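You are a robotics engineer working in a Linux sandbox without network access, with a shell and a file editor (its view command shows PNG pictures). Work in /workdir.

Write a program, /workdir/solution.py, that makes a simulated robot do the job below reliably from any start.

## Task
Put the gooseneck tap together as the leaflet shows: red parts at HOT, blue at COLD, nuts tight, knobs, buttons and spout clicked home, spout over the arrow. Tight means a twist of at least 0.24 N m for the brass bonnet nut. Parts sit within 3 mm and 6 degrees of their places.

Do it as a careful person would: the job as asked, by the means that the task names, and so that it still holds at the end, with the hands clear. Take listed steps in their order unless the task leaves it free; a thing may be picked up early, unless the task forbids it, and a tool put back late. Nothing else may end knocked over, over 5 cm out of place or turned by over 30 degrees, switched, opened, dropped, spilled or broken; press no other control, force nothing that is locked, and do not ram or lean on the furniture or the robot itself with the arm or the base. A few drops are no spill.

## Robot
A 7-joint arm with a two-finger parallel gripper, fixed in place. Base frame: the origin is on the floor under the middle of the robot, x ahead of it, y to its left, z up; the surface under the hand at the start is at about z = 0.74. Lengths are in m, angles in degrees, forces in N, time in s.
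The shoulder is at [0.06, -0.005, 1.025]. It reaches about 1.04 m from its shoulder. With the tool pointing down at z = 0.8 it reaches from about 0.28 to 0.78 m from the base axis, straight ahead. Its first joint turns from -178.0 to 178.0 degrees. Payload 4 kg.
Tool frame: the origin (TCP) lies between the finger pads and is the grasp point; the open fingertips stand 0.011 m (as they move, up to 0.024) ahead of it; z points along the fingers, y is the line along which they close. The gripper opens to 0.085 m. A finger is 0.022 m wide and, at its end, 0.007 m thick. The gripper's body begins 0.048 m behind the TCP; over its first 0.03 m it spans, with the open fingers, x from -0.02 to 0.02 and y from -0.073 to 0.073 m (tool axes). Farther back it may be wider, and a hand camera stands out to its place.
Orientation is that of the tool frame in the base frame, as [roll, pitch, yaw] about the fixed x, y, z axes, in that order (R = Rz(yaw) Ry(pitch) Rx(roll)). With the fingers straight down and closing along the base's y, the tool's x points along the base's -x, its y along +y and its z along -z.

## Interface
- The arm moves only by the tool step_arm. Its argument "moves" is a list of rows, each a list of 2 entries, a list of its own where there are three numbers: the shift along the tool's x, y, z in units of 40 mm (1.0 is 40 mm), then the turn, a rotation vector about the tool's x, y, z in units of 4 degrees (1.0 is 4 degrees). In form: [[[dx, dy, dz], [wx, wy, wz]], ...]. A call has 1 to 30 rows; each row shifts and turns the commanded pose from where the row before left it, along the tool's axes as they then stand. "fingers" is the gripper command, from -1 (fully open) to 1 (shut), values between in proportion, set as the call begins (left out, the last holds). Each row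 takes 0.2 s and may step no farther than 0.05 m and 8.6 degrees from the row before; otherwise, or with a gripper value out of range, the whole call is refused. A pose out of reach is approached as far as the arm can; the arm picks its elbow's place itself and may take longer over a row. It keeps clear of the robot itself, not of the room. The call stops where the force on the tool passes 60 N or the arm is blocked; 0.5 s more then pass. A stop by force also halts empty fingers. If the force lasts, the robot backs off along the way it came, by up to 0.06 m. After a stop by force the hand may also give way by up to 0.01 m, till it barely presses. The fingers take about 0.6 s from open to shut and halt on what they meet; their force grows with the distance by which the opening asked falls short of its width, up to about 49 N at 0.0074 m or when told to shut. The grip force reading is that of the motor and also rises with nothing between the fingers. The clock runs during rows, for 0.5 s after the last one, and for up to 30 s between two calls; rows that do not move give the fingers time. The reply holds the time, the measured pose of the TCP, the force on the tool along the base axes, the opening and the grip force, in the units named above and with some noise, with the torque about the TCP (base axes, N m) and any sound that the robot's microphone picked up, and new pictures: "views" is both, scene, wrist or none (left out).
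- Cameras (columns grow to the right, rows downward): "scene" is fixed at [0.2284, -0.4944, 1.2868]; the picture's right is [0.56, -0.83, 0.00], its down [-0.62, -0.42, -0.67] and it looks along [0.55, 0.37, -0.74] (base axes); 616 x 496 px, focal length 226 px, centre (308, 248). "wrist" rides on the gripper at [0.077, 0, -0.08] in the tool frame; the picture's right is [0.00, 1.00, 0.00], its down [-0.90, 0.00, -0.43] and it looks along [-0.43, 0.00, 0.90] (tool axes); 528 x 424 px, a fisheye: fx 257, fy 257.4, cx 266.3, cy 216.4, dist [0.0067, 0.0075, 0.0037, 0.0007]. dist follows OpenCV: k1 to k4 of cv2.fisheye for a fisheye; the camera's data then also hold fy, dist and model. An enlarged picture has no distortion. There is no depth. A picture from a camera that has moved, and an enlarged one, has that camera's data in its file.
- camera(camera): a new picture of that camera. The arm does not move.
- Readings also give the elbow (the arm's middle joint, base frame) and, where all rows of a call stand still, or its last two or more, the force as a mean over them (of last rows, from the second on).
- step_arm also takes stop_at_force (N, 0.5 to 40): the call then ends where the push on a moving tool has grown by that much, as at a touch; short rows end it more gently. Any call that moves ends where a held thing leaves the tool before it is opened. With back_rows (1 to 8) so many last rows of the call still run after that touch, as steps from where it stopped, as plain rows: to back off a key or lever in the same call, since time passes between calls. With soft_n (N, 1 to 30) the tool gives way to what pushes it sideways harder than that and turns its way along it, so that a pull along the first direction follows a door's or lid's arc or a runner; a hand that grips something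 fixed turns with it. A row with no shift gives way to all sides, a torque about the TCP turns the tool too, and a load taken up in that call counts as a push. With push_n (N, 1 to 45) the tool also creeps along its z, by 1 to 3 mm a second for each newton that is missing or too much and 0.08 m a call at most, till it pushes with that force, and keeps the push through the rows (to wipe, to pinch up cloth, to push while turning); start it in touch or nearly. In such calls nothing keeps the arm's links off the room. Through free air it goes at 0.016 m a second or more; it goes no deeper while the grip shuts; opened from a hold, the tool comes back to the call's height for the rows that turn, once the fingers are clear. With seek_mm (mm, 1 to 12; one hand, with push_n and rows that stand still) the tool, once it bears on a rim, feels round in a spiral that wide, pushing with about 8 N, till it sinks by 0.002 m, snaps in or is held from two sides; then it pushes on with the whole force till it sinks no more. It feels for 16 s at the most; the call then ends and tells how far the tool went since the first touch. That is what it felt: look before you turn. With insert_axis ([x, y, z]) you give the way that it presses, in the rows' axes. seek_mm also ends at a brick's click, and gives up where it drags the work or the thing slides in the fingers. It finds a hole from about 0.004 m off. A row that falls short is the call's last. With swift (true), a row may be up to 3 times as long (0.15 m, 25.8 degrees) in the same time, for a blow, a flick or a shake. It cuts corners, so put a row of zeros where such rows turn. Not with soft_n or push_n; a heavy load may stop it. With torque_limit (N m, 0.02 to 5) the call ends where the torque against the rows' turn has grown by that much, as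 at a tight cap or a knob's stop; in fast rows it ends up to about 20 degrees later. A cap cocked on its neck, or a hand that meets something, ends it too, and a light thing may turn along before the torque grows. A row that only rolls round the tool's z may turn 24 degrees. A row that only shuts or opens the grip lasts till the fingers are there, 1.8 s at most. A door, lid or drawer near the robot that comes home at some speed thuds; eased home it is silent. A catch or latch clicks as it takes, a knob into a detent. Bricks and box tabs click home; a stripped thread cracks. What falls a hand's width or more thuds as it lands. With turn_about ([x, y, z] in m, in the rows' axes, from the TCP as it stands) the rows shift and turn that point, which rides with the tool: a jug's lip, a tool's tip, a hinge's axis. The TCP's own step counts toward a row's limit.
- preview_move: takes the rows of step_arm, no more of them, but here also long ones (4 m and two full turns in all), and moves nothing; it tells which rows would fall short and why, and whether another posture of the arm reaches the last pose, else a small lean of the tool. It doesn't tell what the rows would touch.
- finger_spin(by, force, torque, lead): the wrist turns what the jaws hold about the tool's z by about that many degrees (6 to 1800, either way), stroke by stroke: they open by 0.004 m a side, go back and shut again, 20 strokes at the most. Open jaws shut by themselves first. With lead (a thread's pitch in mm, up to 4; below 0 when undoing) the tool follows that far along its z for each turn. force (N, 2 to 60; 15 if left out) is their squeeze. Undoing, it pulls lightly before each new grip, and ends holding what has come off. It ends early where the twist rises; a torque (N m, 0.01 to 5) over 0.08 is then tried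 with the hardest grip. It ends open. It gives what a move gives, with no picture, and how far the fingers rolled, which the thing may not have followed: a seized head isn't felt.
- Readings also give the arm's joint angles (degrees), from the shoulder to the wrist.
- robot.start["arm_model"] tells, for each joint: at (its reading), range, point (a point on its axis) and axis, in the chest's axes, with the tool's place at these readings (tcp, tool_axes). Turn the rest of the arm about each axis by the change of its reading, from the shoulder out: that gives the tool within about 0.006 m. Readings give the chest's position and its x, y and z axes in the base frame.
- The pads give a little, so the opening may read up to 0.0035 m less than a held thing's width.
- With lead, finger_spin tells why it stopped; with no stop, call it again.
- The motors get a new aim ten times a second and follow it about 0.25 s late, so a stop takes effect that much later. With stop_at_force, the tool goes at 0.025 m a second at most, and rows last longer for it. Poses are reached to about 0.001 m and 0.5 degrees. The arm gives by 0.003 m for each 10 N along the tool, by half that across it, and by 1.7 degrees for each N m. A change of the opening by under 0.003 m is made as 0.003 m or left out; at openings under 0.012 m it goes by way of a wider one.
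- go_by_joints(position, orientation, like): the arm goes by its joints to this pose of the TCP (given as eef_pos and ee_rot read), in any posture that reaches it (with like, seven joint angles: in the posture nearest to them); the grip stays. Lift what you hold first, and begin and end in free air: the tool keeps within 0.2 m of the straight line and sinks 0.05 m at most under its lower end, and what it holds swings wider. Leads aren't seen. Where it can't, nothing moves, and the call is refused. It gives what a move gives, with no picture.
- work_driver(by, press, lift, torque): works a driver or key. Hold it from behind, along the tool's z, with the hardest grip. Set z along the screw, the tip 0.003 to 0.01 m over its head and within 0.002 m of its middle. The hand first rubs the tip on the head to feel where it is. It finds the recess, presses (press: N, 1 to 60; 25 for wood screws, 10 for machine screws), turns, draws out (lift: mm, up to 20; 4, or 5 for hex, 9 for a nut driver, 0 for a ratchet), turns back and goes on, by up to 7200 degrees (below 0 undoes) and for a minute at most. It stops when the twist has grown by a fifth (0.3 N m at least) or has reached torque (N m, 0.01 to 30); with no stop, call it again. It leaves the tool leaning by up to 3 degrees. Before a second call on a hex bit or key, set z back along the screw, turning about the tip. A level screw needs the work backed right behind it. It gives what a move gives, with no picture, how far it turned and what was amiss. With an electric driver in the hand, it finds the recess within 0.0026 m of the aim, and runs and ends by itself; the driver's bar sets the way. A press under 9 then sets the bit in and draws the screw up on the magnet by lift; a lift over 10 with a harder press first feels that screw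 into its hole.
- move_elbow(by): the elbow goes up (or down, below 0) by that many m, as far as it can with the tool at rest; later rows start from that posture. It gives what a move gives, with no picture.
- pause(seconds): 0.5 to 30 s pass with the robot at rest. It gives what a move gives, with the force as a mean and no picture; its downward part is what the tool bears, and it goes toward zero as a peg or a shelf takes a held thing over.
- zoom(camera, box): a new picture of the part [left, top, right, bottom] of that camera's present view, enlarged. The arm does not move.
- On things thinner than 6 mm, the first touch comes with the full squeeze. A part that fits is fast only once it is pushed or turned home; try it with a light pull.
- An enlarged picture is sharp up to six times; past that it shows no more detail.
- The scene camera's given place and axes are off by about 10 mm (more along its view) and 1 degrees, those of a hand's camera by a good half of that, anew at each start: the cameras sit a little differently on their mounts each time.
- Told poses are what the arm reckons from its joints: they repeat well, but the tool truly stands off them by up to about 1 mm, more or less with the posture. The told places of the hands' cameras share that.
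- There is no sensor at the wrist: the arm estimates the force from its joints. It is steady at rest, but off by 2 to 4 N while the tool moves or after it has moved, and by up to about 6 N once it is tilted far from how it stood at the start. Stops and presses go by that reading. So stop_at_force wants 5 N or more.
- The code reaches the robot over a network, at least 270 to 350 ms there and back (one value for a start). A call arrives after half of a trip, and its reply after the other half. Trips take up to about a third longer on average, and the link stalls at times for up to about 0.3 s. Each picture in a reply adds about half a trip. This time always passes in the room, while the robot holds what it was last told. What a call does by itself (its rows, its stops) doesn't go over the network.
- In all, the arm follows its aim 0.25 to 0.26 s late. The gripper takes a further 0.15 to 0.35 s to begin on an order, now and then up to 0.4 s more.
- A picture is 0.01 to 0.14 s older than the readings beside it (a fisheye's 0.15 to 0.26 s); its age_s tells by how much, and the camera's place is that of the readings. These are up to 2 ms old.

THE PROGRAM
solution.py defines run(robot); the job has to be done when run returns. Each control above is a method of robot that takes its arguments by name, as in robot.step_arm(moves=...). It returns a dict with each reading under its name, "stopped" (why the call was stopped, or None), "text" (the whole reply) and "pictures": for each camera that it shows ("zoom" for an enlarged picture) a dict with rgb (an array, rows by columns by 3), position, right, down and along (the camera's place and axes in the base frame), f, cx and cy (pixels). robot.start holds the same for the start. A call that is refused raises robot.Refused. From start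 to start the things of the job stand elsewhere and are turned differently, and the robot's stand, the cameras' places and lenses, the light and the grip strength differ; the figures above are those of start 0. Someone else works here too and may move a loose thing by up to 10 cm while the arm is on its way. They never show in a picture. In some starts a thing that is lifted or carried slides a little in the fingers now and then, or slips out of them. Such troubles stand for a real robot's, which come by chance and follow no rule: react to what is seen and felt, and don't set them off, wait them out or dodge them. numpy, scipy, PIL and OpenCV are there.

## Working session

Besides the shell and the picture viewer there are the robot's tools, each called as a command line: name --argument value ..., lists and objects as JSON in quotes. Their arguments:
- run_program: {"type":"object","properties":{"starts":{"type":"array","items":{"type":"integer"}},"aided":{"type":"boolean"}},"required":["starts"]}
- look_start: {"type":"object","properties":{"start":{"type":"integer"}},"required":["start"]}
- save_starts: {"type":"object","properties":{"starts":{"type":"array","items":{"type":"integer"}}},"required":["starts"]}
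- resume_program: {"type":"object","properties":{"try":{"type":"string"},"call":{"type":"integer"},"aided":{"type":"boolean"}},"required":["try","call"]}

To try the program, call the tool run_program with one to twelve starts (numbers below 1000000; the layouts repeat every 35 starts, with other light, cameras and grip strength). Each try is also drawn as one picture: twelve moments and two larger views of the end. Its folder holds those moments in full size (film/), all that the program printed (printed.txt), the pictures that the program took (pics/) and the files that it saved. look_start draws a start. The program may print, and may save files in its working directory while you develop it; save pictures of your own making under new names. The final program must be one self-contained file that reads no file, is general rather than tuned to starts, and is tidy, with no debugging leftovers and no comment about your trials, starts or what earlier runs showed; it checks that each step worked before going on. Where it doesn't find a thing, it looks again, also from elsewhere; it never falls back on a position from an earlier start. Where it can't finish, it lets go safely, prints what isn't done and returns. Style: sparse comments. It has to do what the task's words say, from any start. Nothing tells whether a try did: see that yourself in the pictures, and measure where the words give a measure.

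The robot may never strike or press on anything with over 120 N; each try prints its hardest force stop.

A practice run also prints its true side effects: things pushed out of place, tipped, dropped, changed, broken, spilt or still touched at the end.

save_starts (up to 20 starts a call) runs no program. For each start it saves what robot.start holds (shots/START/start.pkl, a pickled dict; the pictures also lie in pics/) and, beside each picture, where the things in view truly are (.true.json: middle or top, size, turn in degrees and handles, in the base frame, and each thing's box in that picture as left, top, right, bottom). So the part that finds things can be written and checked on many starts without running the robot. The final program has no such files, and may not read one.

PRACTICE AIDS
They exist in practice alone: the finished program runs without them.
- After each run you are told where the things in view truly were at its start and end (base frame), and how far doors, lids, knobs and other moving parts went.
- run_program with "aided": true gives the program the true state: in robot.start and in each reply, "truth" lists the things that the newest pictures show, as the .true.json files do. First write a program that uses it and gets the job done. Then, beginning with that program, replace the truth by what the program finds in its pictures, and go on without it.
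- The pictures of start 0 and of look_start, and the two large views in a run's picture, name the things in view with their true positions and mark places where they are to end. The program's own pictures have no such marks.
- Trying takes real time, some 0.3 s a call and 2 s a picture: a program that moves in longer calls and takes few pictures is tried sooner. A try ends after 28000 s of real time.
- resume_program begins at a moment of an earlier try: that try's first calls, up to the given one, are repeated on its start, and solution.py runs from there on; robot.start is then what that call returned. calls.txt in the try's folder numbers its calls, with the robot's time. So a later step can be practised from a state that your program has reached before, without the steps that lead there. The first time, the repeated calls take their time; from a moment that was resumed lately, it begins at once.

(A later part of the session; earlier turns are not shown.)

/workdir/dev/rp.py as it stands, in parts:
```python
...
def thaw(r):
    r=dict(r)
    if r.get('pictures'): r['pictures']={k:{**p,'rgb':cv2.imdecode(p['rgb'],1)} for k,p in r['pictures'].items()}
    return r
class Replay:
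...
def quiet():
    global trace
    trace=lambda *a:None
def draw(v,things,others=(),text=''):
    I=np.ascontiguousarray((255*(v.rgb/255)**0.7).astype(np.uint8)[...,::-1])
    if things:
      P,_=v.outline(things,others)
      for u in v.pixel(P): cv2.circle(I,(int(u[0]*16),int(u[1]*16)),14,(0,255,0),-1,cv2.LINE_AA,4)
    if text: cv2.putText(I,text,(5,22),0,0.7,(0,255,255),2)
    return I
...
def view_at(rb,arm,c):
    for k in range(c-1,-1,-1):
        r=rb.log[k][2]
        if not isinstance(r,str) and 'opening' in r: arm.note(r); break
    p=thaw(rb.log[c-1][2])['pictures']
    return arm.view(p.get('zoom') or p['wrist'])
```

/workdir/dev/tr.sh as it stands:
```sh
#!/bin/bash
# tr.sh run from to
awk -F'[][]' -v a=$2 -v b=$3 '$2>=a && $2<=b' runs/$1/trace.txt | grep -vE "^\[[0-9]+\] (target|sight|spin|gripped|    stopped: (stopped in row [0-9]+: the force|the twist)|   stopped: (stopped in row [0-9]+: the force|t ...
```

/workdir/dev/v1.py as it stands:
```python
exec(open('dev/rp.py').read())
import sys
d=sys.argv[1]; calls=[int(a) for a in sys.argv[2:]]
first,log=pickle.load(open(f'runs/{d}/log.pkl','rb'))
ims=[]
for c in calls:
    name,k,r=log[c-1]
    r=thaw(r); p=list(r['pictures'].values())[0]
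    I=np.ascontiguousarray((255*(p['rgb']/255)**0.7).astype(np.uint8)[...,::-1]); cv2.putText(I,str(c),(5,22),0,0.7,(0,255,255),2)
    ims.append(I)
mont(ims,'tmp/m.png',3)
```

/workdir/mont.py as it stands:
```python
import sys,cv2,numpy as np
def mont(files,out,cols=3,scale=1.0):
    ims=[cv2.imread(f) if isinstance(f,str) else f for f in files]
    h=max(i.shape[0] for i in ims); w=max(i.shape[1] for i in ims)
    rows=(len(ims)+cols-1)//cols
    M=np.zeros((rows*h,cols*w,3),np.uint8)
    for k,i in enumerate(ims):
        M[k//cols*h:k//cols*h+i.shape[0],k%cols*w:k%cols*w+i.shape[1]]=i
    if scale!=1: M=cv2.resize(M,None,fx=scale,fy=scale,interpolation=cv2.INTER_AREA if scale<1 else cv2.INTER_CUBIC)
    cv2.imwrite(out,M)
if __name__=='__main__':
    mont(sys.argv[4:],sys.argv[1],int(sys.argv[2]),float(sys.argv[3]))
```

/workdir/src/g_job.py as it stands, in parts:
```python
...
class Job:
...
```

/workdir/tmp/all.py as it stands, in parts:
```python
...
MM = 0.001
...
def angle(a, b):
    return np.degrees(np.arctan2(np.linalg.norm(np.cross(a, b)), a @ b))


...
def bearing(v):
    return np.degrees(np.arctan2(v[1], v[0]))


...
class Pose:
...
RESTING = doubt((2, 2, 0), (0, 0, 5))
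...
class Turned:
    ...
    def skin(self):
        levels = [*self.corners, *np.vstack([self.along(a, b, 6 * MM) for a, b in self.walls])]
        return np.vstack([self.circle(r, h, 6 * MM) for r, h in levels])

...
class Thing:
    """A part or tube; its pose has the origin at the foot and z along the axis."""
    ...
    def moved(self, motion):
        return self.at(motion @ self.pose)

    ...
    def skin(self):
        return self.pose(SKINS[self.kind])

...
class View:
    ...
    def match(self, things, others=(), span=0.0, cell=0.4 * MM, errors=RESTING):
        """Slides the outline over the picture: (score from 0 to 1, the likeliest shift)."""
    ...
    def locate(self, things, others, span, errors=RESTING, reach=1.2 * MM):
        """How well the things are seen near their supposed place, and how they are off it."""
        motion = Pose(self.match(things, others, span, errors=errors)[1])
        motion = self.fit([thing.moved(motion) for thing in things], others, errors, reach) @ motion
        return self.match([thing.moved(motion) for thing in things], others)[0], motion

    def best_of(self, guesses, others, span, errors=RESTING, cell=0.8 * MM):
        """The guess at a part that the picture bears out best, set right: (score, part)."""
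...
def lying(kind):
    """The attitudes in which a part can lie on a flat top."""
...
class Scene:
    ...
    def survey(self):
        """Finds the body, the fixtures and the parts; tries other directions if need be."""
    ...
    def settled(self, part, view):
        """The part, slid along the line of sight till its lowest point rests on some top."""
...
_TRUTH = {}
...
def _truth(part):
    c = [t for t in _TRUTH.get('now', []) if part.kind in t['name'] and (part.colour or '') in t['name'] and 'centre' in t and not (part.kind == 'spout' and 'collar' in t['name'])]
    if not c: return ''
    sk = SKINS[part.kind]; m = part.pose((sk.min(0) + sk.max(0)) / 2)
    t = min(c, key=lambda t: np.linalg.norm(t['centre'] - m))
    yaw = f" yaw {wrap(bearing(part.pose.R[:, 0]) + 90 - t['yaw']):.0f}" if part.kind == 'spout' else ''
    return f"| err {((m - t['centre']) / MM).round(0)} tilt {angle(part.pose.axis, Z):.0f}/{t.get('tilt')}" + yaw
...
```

```bash
cd /workdir && dev/tr.sh 022_start19 20 330 130 | grep -vE "revisit|    lying| lying |insert "
```

```text
[21] spout 0.791 [0.897 0.261 0.740] -134.7 0.99
[22] identify tan [0.441 0.370 0.754] standing nut 0.942
[22] listed nut 0.942 [0.440 0.37 0.747] 0 | err [-0. -0. -1.] tilt 0/0
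[23] identify other [0.557 0.201 0.754] standing collar 0.824
[23] listed collar 0.824 [0.552 0.201 0.754] 0 | err [-1. -1. -1.] tilt 0/0
[24] identify other [0.699 0.152 0.754] standing knob 0.796
[24] listed knob 0.796 [0.697 0.151 0.754] 0 | err [-1. -1. -1.] tilt 0/0
[25] identify blue [0.240 0.485 0.754] standing blue button 0.882
[25] listed blue button 0.882 [0.237 0.486 0.746] 0 | err [-0. -0. -1.] tilt 0/0
[26] identify other [0.668 0.001 0.754] standing knob 0.814
[26] listed knob 0.814 [0.666 0.001 0.754] 0 | err [-1. -1. -1.] tilt 0/0
[27] identify red [0.364 0.597 0.754] standing red cartridge 0.277
[28] identify red [0.276 0.654 0.754] standing red button 0.86
[28] listed red button 0.86 [0.274 0.657 0.746] 0 | err [-0. 0. -1.] tilt 0/0
[31] identify red [0.373 0.564 0.754] standing red cartridge 0.885
[31] listed red cartridge 0.885 [0.372 0.560 0.765] 0 | err [-1. -1. -1.] tilt 0/0
[32] identify tan [0.355 0.624 0.754] standing nut 0.906
[32] listed nut 0.906 [0.356 0.625 0.747] 0 | err [-1. -1. -1.] tilt 0/0
[33] identify blue [0.398 0.755 0.754] standing blue cartridge 0.877
[33] listed blue cartridge 0.877 [0.397 0.749 0.765] 0 | err [-2. -1. -1.] tilt 0/0
[33] pick red cartridge [0.372 0.560 0.765] 0 cost 0.225 [-1. 0. 0.] 29.0 None
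[42] stopped: stopped in row 5: the held thing left the tool; the commanded pose is now the measured one [0.453 0.493 0.853] [-2.7
[42] PROBLEM the part slipped out of the fingers
[45] identify red [0.392 0.520 0.754] standing red button 0.655
[45] leaning red cartridge 0.641 162.6
[45] listed red cartridge 0.695 [0.385 0.517 0.751] 81.2 | err [-1. -1. -1.] tilt 81/81
[45] pick red cartridge [0.385 0.517 0.751] 81.2 cost 8.2 [143. 0. 36.] 29.0 None
[58] wide 0.454 0.719
[58] held red cartridge 0.719 [-6.890 0.280 13.357] [-0.015 9.498 -0.019] | err [ 3. 1. -19.] tilt 10/7
[58] PROBLEM the red cartridge has swung in the fingers
[60] held red cartridge 0.74 [ 1.899 -0.033 -2.627] [ 0.009 -0.103 0.005] | err [ -0. -0. -15.] tilt 0/3
[63] sought [ 1.616 0.256 -14.769] chest axes: [[1.0, 0.0, 0.000], [0.0, 1.0, 0.0], [-0.000, [-2.3 0.2 6.6]
[66] pick blue cartridge [0.397 0.749 0.765] 0 cost 4.3 [ 14. 0. -25.] 29.0 None
[77] held blue cartridge 0.636 [-0.818 0.117 0.645] [ 0.013 -0.100 0.004] | err [-1. -1. -2.] tilt 1/0
[82] pick nut [0.440 0.37 0.747] 0 cost 0.010 [-5. 0. 0.] 56.0 None
[93] held nut 0.8 [ 0.185 -0.144 -0.268] [-0.044 -0.337 -0.001] | err [-1. -1. -0.] tilt 0/0
[103] pick nut [0.356 0.625 0.747] 0 cost 0.802 [-5. 0. -5.] 56.0 None
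[112] INJECT drop nut way [0.601 0.381 0.898]
[113] PROBLEM the part slipped out of the fingers
[116] identify tan [0.410 0.278 0.754] standing nut 0.233
[116] leaning nut 0.733 90.2
[116] listed nut 0.685 [0.412 0.278 0.757 ] 89.5 | err [-2. -1. -1.] tilt 90/90
[116] pick nut [0.412 0.278 0.757 ] 89.5 cost 8.3 [-108. 0. 45.] 56.0 None
[129] held nut 0.884 [ 2.466 -0.174 -3.507 ] [-0.033 -0.469 -0.024] | err [-0. -1. -2.] tilt 1/1
[139] pick knob [0.666 0.001 0.754] 0 cost 2.61e-05 [-1. 0. 0.] 66.0 None
[151] held knob 0.723 [ 0.327 0.734 -0.312] [0.007 0.006 0.000] | err [-1. -1. -1.] tilt 0/0
[162] pressed True [-0.080 -0.069 -1.056 ] deep 12.0 [-3. -3.6 18.2]
[164] pick knob [0.697 0.151 0.754] 0 cost 0.831 [-24. 0. -5.] 66.0 None
[173] INJECT drop knob way [0.652 0.280 0.870]
[174] PROBLEM the part slipped out of the fingers
[177] identify other [0.631 0.261 0.754] standing knob 0.477
[177] leaning knob 0.827 1.1
[177] listed knob 0.777 [0.650 0.275 0.783] 1.1 | err [-1. -0. -1.] tilt 1/0
[177] pick knob [0.650 0.275 0.783] 1.1 cost 1.9 [24. -0. -4.] 66.0 None
[188] held knob 0.723 [ 0.203 0.478 -0.163 ] [-0.178 0.468 -0.032] | err [-1. -1. -1.] tilt 0/0
[202] pressed True [-1.035 0.360 -1.256 ] deep 24.0 [-5.4 -2.4 31.1]
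[203] stopped: stopped in row 6: the held thing left the tool; the commanded pose is now the measured one [0.678 0.324 0.875] [-0.
[204] pick red button [0.274 0.657 0.746] 0 cost 0.00093 [-2. 0. 0.] 44.0 None
[214] stopped: stopped in row 4: the held thing left the tool; the commanded pose is now the measured one [0.344 0.61 0.866] [-1.8
[214] PROBLEM the part slipped out of the fingers
[217] identify red [0.352 0.523 0.754] standing red button 0.884
[217] listed red button 0.884 [0.353 0.520 0.746] 0 | err [ 0. 0. -4.] tilt 0/156
[217] pick red button [0.353 0.520 0.746] 0 cost 5.14e-05 [-1. 0. 0.] 44.0 None
[220] flipped? 0.927
[220] PROBLEM the red button is not as it was
[220] pick red button [0.352 0.518 0.746] 180.0 cost 27.2 [ 15. 0. -55.] 44.0 -90
[223] flipped? 0.925
[226] flipped? 0.818
[228] set down red button [[0.359 0.374 0.739] 60 -90] cost 3.8 [ 8. 0. 35.]
[231] held red button 0.694 [ 0.433 -0.139 -0.445] [-0.006 0.394 0.010] | err [ 0. -0. -0.] tilt 90/90
[239] identify red [0.360 0.373 0.754] standing red button 0.404
[239] leaning red button 0.747 90.2
[239] listed red button 0.713 [0.360 0.373 0.751 ] 90.0 | err [-0. -1. -1.] tilt 90/90
[239] pick red button [0.360 0.373 0.751 ] 90.0 cost 18.0 [8. 0. 0.] 44.0 -90
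[247] set down red button [[0.359 0.374 0.739] 60 -90] cost 0.513 [ 8. 0. -0.]
[249] held red button 0.82 [-0.592 0.383 0.729] [ 0.001 1.107 -0.020] | err [-1. -2. -2.] tilt 91/90
[257] identify red [0.356 0.377 0.754] standing red button 0.425
[257] leaning red button 0.753 90.2
[257] listed red button 0.712 [0.357 0.377 0.751 ] 90.0 | err [-1. -0. -1.] tilt 90/90
[257] pick red button [0.357 0.377 0.751 ] 90.0 cost 18.0 [7. 0. 0.] 44.0 -90
[265] set down red button [[0.359 0.374 0.739] 60 -90] cost 0.513 [ 8. 0. -0.]
[267] held red button 0.826 [-0.691 0.432 1.042] [-0.004 1.037 -0.008] | err [-1. -1. -2.] tilt 91/90
[275] identify red [0.359 0.376 0.754] standing red button 0.45
[275] leaning red button 0.754 90.4
[275] listed red button 0.701 [0.360 0.375 0.751 ] 90.0 | err [-0. -0. -1.] tilt 90/90
[275] pick red button [0.360 0.375 0.751 ] 90.0 cost 18.0 [8. 0. 0.] 44.0 -90
[283] set down red button [[0.359 0.374 0.739] 60 -90] cost 0.508 [8. 0. 0.]
[285] held red button 0.839 [-0.771 -0.072 0.764] [ 0.003 0.812 -0.015] | err [-1. -2. -2.] tilt 91/90
[293] identify red [0.360 0.375 0.754] standing red button 0.411
[293] leaning red button 0.729 90.2
[293] listed red button 0.691 [0.361 0.375 0.751 ] 90.0 | err [-0. -1. -1.] tilt 90/90
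[293] pick red button [0.361 0.375 0.751 ] 90.0 cost 18.0 [7. 0. 0.] 44.0 -90
[301] set down red button [[0.359 0.374 0.739] 60 -90] cost 0.498 [8. 0. 0.]
[303] held red button 0.815 [-0.867 0.129 0.632] [-0.006 0.784 0.002] | err [-1. -1. -2.] tilt 91/90
[311] identify red [0.360 0.375 0.754] standing red button 0.428
[311] leaning red button 0.753 90.3
[311] listed red button 0.694 [0.361 0.375 0.751 ] 90.0 | err [-0. -1. -1.] tilt 90/90
[311] pick red button [0.361 0.375 0.751 ] 90.0 cost 18.0 [7. 0. 0.] 44.0 -90
[319] set down red button [[0.359 0.374 0.739] 60 -90] cost 0.508 [ 8. 0. -0.]
[321] held red button 0.818 [-0.875 0.856 0.901] [-0.004 0.864 -0.001] | err [-1. -2. -2.] tilt 91/90
[329] identify red [0.360 0.375 0.754] standing red button 0.409
[329] leaning red button 0.744 90.3
[329] listed red button 0.692 [0.360 0.375 0.751 ] 90.0 | err [-0. -0. -1.] tilt 90/90
[329] pick red button [0.360 0.375 0.751 ] 90.0 cost 18.0 [8. 0. 0.] 44.0 -90
```

```bash
cd /workdir && dev/tr.sh 022_start9 20 405 130 | grep -vE "insert " | grep -A14 -E "INJECT" | grep -v "^--" | cut -c1-125 | head -120
```

```text
[55] INJECT drop blue cartridge lift [0.729 0.115 0.831]
[56] PROBLEM the part slipped out of the fingers
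[60] identify blue [0.739 0.076 0.755 ] standing blue button 0.399
[60] lying blue button 0.472
[60] leaning blue cartridge 0.558 81.2
[63] identify blue [0.737 0.078 0.755 ] standing blue button 0.348
[63] lying blue button 0.448
[63] leaning blue cartridge 0.479 91.2
[66] identify blue [0.737 0.08 0.755 ] standing blue button 0.479
[66] lying blue cartridge 0.665
[66] leaning blue cartridge 0.585 86.5
[66] listed blue cartridge 0.665 [0.741 0.071 0.752] 81.2 | err [ 1. 2. -0.] tilt 81/81
[66] pick blue cartridge [0.741 0.071 0.752] 81.2 cost 13.4 [-82. 0. 20.] 29.0 0
[69] revisit blue cartridge 0.837 [-2.851 -0.582 -0. ] | err [-1. 1. -0.] tilt 81/81
[72] revisit blue cartridge 0.901 [-0.895 1.238 0. ] | err [-2. 2. -0.] tilt 81/81
[138] INJECT drop nut hover [0.561 0.056 0.882]
[139] PROBLEM the part slipped out of the fingers
[139] unwinding [31.1 25.7 23.4 120.6 9.7 7.4 -31.4]
[145] identify tan [0.518 0.093 0.755 ] standing nut 0.916
[145] listed nut 0.916 [0.515 0.094 0.748] 0 | err [-2. -0. 0.] tilt 0/0
[145] pick nut [0.515 0.094 0.748] 0 cost 0.514 [-12. 0. 0.] 56.0 None
[148] revisit nut 0.927 [-0.191 -0.301 0. ] | err [-2. -0. 0.] tilt 0/0
[151] revisit nut 0.831 [-0.214 -0.001 0. ] | err [-2. -0. 0.] tilt 0/0
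[157] held nut 0.755 [-0.334 0.779 -0.081] [ 0.134 -0.060 0.000] | err [-2. -1. 0.] tilt 0/0
[167] pick knob [ 0.474 -0.009 0.755] 0 cost 0.00096 [1. 0. 0.] 66.0 None
[170] revisit knob 0.884 [-1.992 0.505 0. ] | err [-2. -1. 0.] tilt 0/0
[173] revisit knob 0.819 [-0.785 -0.100 0. ] | err [-3. -1. 0.] tilt 0/0
[175] INJECT drop knob lift [ 0.472 -0.008 0.809]
[176] PROBLEM the part slipped out of the fingers
[180] identify other [0.410 0.036 0.755 ] standing knob 0.688
[180] lying knob 0.431
[180] leaning knob 0.678 176.9
[180] listed knob 0.688 [0.411 0.035 0.755] 180.0 | err [-2. -0. 0.] tilt 180/180
[180] pick knob [ 0.556 -0.048 0.755] 0 cost 0.716 [-95. 0. 0.] 66.0 None
[183] revisit knob 0.847 [-1.177 1.824 0. ] | err [-1. 1. 0.] tilt 0/0
[186] revisit knob 0.812 [-0.352 0.765 0. ] | err [-1. 2. 0.] tilt 0/0
[191] held knob 0.686 [ 0.797 0.093 -0.758 ] [ 0.165 0.196 -0.002] | err [-2. -1. 1.] tilt 0/0
[202] pressed True [-0.099 -0.147 -2.003] deep 12.0 [-5.4 -2.5 22.9]
[204] pick knob [0.411 0.035 0.755] 180.0 cost 25.6 [23. 0. 30.] 66.0 90
[207] revisit knob 0.674 [ 0.296 -1.232 0. ] | err [-2. -2. 0.] tilt 180/180
[210] flipped? 0.396
[210] revisit knob 0.449 [-0.974 -0.136 -0. ] | err [-3. -2. 0.] tilt 180/180
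[280] INJECT drop red button way [0.534 0.302 0.863]
[281] PROBLEM the part slipped out of the fingers
[284] identify red [0.502 0.178 0.755 ] standing red button 0.901
[284] listed red button 0.901 [0.501 0.174 0.747] 0 | err [ 0. -1. 0.] tilt 0/0
[284] pick red button [0.501 0.174 0.747] 0 cost 0.041 [-22. 0. 0.] 44.0 None
[287] revisit red button 0.933 [-1.254 -0.065 0. ] | err [-1. -1. 0.] tilt 0/0
[290] revisit red button 0.924 [-0.327 -0.060 0. ] | err [-1. -1. 0.] tilt 0/0
[295] held red button 0.81 [-0.862 0.426 0.982] [ 0.070 -0.440 0.000] | err [-2. -2. -1.] tilt 0/0
[308] pressed True [ 0.000 0.252 -2.122] deep 20.0 [-5.9 -4. 30.5]
[310] pick blue button [0.544 0.387 0.747] 0 cost 0.00061 [1. 0. 0.] 44.0 None
[313] revisit blue button 0.935 [ 1.993 -0.352 -0. ] | err [-1. -1. 0.] tilt 0/0
[316] revisit blue button 0.857 [-0.017 -0.522 0. ] | err [-1. -1. 0.] tilt 0/0
[322] held blue button 0.726 [-0.634 0.717 1.181] [ 0.041 -0.436 -0.000] | err [-2. -1. -2.] tilt 0/0
[333] pressed True [ 0.617 0.348 -1.822] deep 12.0 [-5.7 0.3 19.2]
[335] pick collar [ 0.731 -0.042 0.755] 0 cost 1.4 [43. 0. 0.] 70.0 None
[344] INJECT drop collar lift [ 0.730 -0.044 0.805]
[345] PROBLEM the part slipped out of the fingers
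[349] identify other [ 0.729 -0.043 0.755 ] standing collar 0.824
[349] lying knob 0.366
[349] leaning collar 0.632 14.2
[349] listed collar 0.824 [ 0.732 -0.044 0.755] 0 | err [-1. 0. -0.] tilt 0/0
[349] pick collar [ 0.732 -0.044 0.755] 0 cost 1.4 [43. 0. 0.] 70.0 None
[352] revisit collar 0.76 [-0.087 -0.919 0. ] | err [-1. -0. -0.] tilt 0/0
[355] revisit collar 0.835 [-0.416 -0.554 0. ] | err [-1. -1. -0.] tilt 0/0
[360] held collar 0.684 [ 0.191 0.436 -0.267] [ 0.258 0.141 -0.001 ] | err [ 0. -1. 0.] tilt 0/0
[365] pick spout [ 0.720 -0.149 0.802] 1.7 cost 7.1 [93. -2. 47.] 39.0 None
[369] revisit spout 0.686 [-2.010 -3.014 -0.823 ] | err [-0. -1. -2.] tilt 1/1 yaw -1
[372] revisit spout 0.638 [0.147 0.397 1.423] | err [-0. -1. -1.] tilt 1/1 yaw -1
[377] INJECT drop spout hover [0.608 0.149 0.942]
[378] PROBLEM the part slipped out of the fingers
[381] stand 0.799 [ 0.722 -0.14 0.77 ]
[382] spout 0.218 [ 0.721 -0.134 0.743 ] 9.9 2.1
[383] identify tan [0.664 0.053 0.755 ] standing None 0
[383] lying spout 0.295
[383] leaning spout 0.359 123.0
[384] identify other [ 0.575 -0.027 0.755 ] standing None 0
[384] lying spout 0.438
[384] leaning spout 0.486 103.2
[384] listed spout 0.438 [0.65 0.018 0.756] 93.4 | err [ -2. -11. -16.] tilt 93/101 yaw -135
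[384] PROBLEM there is no room to take the spout
[386] stand 0.839 [ 0.722 -0.144 0.77 ]
[387] spout 0.268 [ 0.703 -0.126 0.742] 90.3 2.3
[388] identify tan [0.662 0.075 0.755 ] standing None 0
```

```bash
cd /workdir && python3 dev/v1.py 022_start9 381 383 384 60 63 210; dev/tr.sh 022_start9 72 137 130 | grep -vE "revisit"; dev/tr.sh 022_start9 210 262 130;  dev/tr.sh 022_start9 388 410 130 | grep -E "listed|leaning|lying"
```

```text
[75] set down blue cartridge [[0.418 0.148 0.74 ] 340 0] cost 6.8 [-45. 0. -61.]
[77] out of reach, approached as far as the arm can: row 21 (row 21: joint 7 at its end (1 is at the shoulder); short by 0.026 m a
[77] PROBLEM the arm was held up on its way
[77] unwinding [75.5 36.0 8.8 140.5 88.4 55.4 -175.3]
[80] set down blue cartridge [[0.418 0.188 0.74 ] 80 0] cost 5.9 [ 53. 0. -61.]
[82] held blue cartridge 0.828 [ 0.585 0.192 -1.048] [ 0.047 -0.051 0.075 ] | err [ 0. -1. -1.] tilt 0/0
[90] identify blue [0.416 0.189 0.755 ] standing blue cartridge 0.868
[90] listed blue cartridge 0.868 [0.416 0.189 0.766] 0 | err [-1. -1. 0.] tilt 0/0
[90] pick blue cartridge [0.416 0.189 0.766] 0 cost 0.219 [1. 0. 0.] 29.0 None
[98] insert blue cartridge cost 0.437 [-5. 0. -0.] yaw 150.0
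[100] held blue cartridge 0.792 [-0.299 0.539 -0.028] [ 0.418 0.214 -0.002] | err [-2. -1. -0.] tilt 0/0
[105] pick nut [0.598 0.387 0.748] 0 cost 0.094 [-16. 0. 0.] 56.0 None
[114] insert nut cost 0.027 [-5. 0. -0.] yaw -180.0
[117] held nut 0.789 [0.157 0.277 0.308] [ 0.074 -0.210 0.000] | err [-2. -1. -0.] tilt 0/0
[120] stopped: stopped in row 3: it sank and bears again, or is held from two sides; the commanded pose i [0.609 0.251 0.834] [-0.
[120] sought [ 1.036 -0.433 -1.306] stopped in row 3: it sank and bears again, or is held from t [-0.4 -0.8 0.3]
[128] pick nut [0.782 0.435 0.748] 0 cost 4.8 [-21. 0. -30.] 56.0 None
[210] flipped? 0.396
[210] revisit knob 0.449 [-0.974 -0.136 -0. ] | err [-3. -2. 0.] tilt 180/180
[212] PROBLEM the knob is not as it was
[216] identify other [0.411 0.036 0.755 ] standing knob 0.729
[216] lying knob 0.361
[216] leaning knob 0.646 172.8
[216] listed knob 0.729 [0.411 0.035 0.755] 180.0 | err [-1. -0. 0.] tilt 180/180
[216] pick knob [0.411 0.035 0.755] 180.0 cost 25.6 [-36. 0. 30.] 66.0 90
[219] revisit knob 0.63 [-0.984 0.254 0. ] | err [-2. 0. 0.] tilt 180/180
[222] flipped? 0.462
[222] revisit knob 0.48 [-1.048 0.756 -0. ] | err [-3. 1. 0.] tilt 180/180
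[224] set down knob [[0.419 0.029 0.74 ] 260 90] cost 6.4 [-107. -0. -60.]
[226] wide 0.445 0.529
[226] held knob 0.529 [-1.106 0.803 2.764] [ 0.003 2.492 -0.003] | err [-1. -2. -5.] tilt 88/90
[234] identify other [0.423 0.030 0.755 ] standing knob 0.299
[234] lying knob 0.517
[234] leaning knob 0.575 90.6
[234] listed knob 0.517 [0.425 0.030 0.762] 88.2 | err [-2. -0. -0.] tilt 88/90
[234] pick knob [0.425 0.030 0.762] 88.2 cost 7.8 [-101. 0. 43.] 66.0 None
[237] revisit knob 0.793 [0.464 3.006 0. ] | err [-1. 3. -0.] tilt 88/90
[240] revisit knob 0.244 [ 26.048 134.220 0.001] | err [ 25. 137. -0.] tilt 88/90
[242] PROBLEM the knob is not as it was
[246] identify other [0.423 0.030 0.755 ] standing knob 0.274
[246] lying knob 0.516
[246] leaning knob 0.641 90.9
[246] listed knob 0.591 [0.426 0.031 0.767] 90.9 | err [-0. 0. 4.] tilt 91/90
[246] pick knob [0.426 0.031 0.767] 90.9 cost 8.9 [ 75. 6. -56.] 66.0 None
[249] revisit knob 0.8 [-0.121 -0.911 -4.341] | err [-0. -1. -0.] tilt 90/90
[252] revisit knob 0.702 [-0.023 -0.380 0.066] | err [-1. -1. -0.] tilt 90/90
[254] insert knob cost 3.1 [54. 0. 35.] yaw 170.0
[257] wide 0.566 0.566
[257] held knob 0.566 [0.069 0.928 0.052] [0.006 0.620 0.006] | err [1. 0. 1.] tilt 1/1
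[388] lying spout 0.287
[388] leaning spout 0.298 98.8
[389] lying spout 0.417
[389] leaning spout 0.465 102.9
[389] listed spout 0.417 [0.644 0.029 0.756] 93.4 | err [ -7. -2. -16.] tilt 93/101 yaw -132
[393] lying spout 0.281
[393] leaning spout 0.293 65.9
[394] lying spout 0.391
[394] leaning spout 0.608 102.2
[394] listed spout 0.558 [0.649 0.029 0.781] 102.2 | err [-1. 2. -4.] tilt 102/101 yaw -136
[398] lying spout 0.287
[398] leaning spout 0.321 67.9
[399] lying spout 0.355
[399] leaning spout 0.607 102.7
[399] listed spout 0.557 [0.649 0.028 0.782] 102.7 | err [-1. 1. -3.] tilt 103/101 yaw -136
[403] lying spout 0.285
[403] leaning spout 0.328 71.6
[404] lying spout 0.434
[404] leaning spout 0.593 103.0
[404] listed spout 0.543 [0.65 0.029 0.788] 103.0 | err [-0. 2. 1.] tilt 103/101 yaw -137
[408] lying spout 0.293
[408] leaning spout 0.311 66.2
[409] lying spout 0.375
[409] leaning spout 0.58 103.1
[409] listed spout 0.53 [0.65 0.029 0.786] 103.1 | err [-0. 2. 1.] tilt 103/101 yaw -137
```

View /workdir/tmp/m.png

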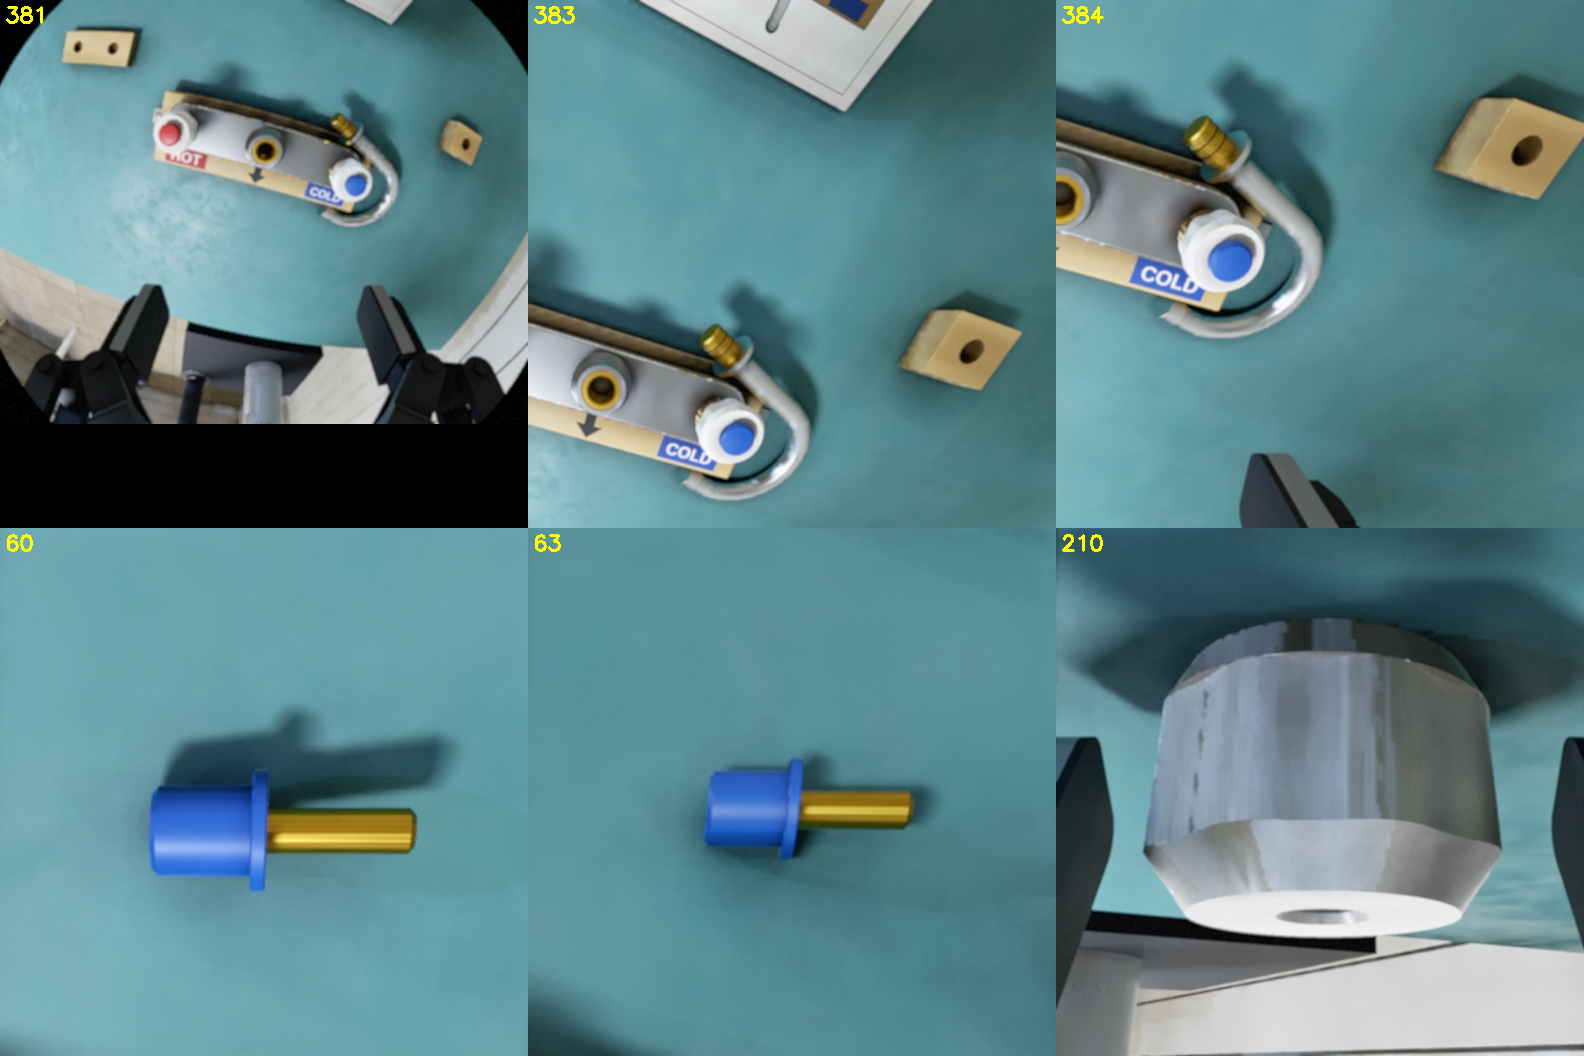

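```bash
cd /workdir && cat > dev/v5.py <<'E'
exec(open('dev/rp.py').read())
quiet()
rb=Replay('022_start9'); job=Job(rb); job.scene.survey(); arm=job.arm; sc=job.scene
ims=[]
for c,place in ((60,[0.739,0.076,0.755]),(63,[0.737,0.078,0.755])):
    v=view_at(rb,arm,c); place=np.array(place); _TRUTH['now']=rb.log[c-1][2]['truth']
    print([t for t in _TRUTH['now'] if 'blue cart' in t['name']])
    parts=[Thing('cartridge',Pose(R=R),'blue') for R in lying('cartridge')]
    parts=[sc.settled(p.moved(Pose(place-p.skin().mean(0))),v) for p in parts]
    rough=[v.match([p],(),0.022,0.8*MM) for p in parts]
    for i in np.argsort([-s for s,_ in rough])[:4]:
        p=parts[i].moved(Pose(rough[i][1])); s,m=v.locate([p],(),1.5*MM,RESTING,1.6*MM)
        print(c,round(rough[i][0],2),round(s,2),angle(p.pose.axis,Z).round(),bearing(p.pose.axis).round(),bearing((m@p.pose).axis).round(),_truth(p.moved(m)))
    s,p=v.best_of(parts,(),0.022); ims.append(draw(v,[p],text=f'{s:.2f}'))
rb=Replay('022_start19')
for c in (58,60):
    p=thaw(rb.log[c-1][2])['pictures']['zoom']; ims.append(np.ascontiguousarray((255*(p['rgb']/255)**0.7).astype(np.uint8)[...,::-1]))
mont(ims,'tmp/m.png',4,0.9)
E
python3 dev/v5.py; dev/tr.sh 022_start19 45 65 150
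```

```text
[{'name': 'blue cartridge', 'centre': [0.74, 0.07, 0.753], 'size': [0.024, 0.024, 0.052], 'yaw': -176.0, 'tilt': 81, 'foot_top_z': [0.732, 0.774]}]
60 0.45 0.53 81.0 -72.0 -74.0 | err [ 0.  1. -0.] tilt 81/81
60 0.41 0.41 81.0 -84.0 -83.0 | err [ 1.  0. -0.] tilt 81/81
60 0.35 0.32 105.0 12.0 11.0 | err [18. 19. -2.] tilt 105/81
60 0.34 0.22 105.0 24.0 23.0 | err [21. -8. -2.] tilt 105/81
[{'name': 'blue cartridge', 'centre': [0.74, 0.07, 0.753], 'size': [0.024, 0.024, 0.052], 'yaw': -176.0, 'tilt': 81, 'foot_top_z': [0.732, 0.774]}]
63 0.46 0.4 81.0 -84.0 -83.0 | err [ 2.  2. -0.] tilt 81/81
63 0.45 0.5 81.0 -72.0 -75.0 | err [ 1.  2. -0.] tilt 81/81
63 0.31 0.23 105.0 96.0 100.0 | err [-8. 31. -2.] tilt 105/81
63 0.27 0.19 81.0 -96.0 -97.0 | err [ 4.  1. -0.] tilt 81/81
[45] identify red [0.392 0.520 0.754] standing red button 0.655
[45] lying red cartridge 0.695
[45] leaning red cartridge 0.641 162.6
[45] listed red cartridge 0.695 [0.385 0.517 0.751] 81.2 | err [-1. -1. -1.] tilt 81/81
[45] pick red cartridge [0.385 0.517 0.751] 81.2 cost 8.2 [143. 0. 36.] 29.0 None
[48] revisit red cartridge 0.898 [2.195 1.357 0. ] | err [ 1. 1. -1.] tilt 81/81
[51] revisit red cartridge 0.817 [1.438 0.720 0. ] | err [ 3. 1. -1.] tilt 81/81
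[54] insert red cartridge cost 4.2 [-20. 0. -45.] yaw 160.0
[58] wide 0.454 0.719
[58] held red cartridge 0.719 [-6.890 0.280 13.357] [-0.015 9.498 -0.019] | err [ 3. 1. -19.] tilt 10/7
[58] PROBLEM the red cartridge has swung in the fingers
[58] insert red cartridge cost 3.4 [-20. 0. -35.] yaw 160.0
[60] held red cartridge 0.74 [ 1.899 -0.033 -2.627] [ 0.009 -0.103 0.005] | err [ -0. -0. -15.] tilt 0/3
[63] sought [ 1.616 0.256 -14.769] chest axes: [[1.0, 0.0, 0.000], [0.0, 1.0, 0.0], [-0.000, [-2.3 0.2 6.6]
```

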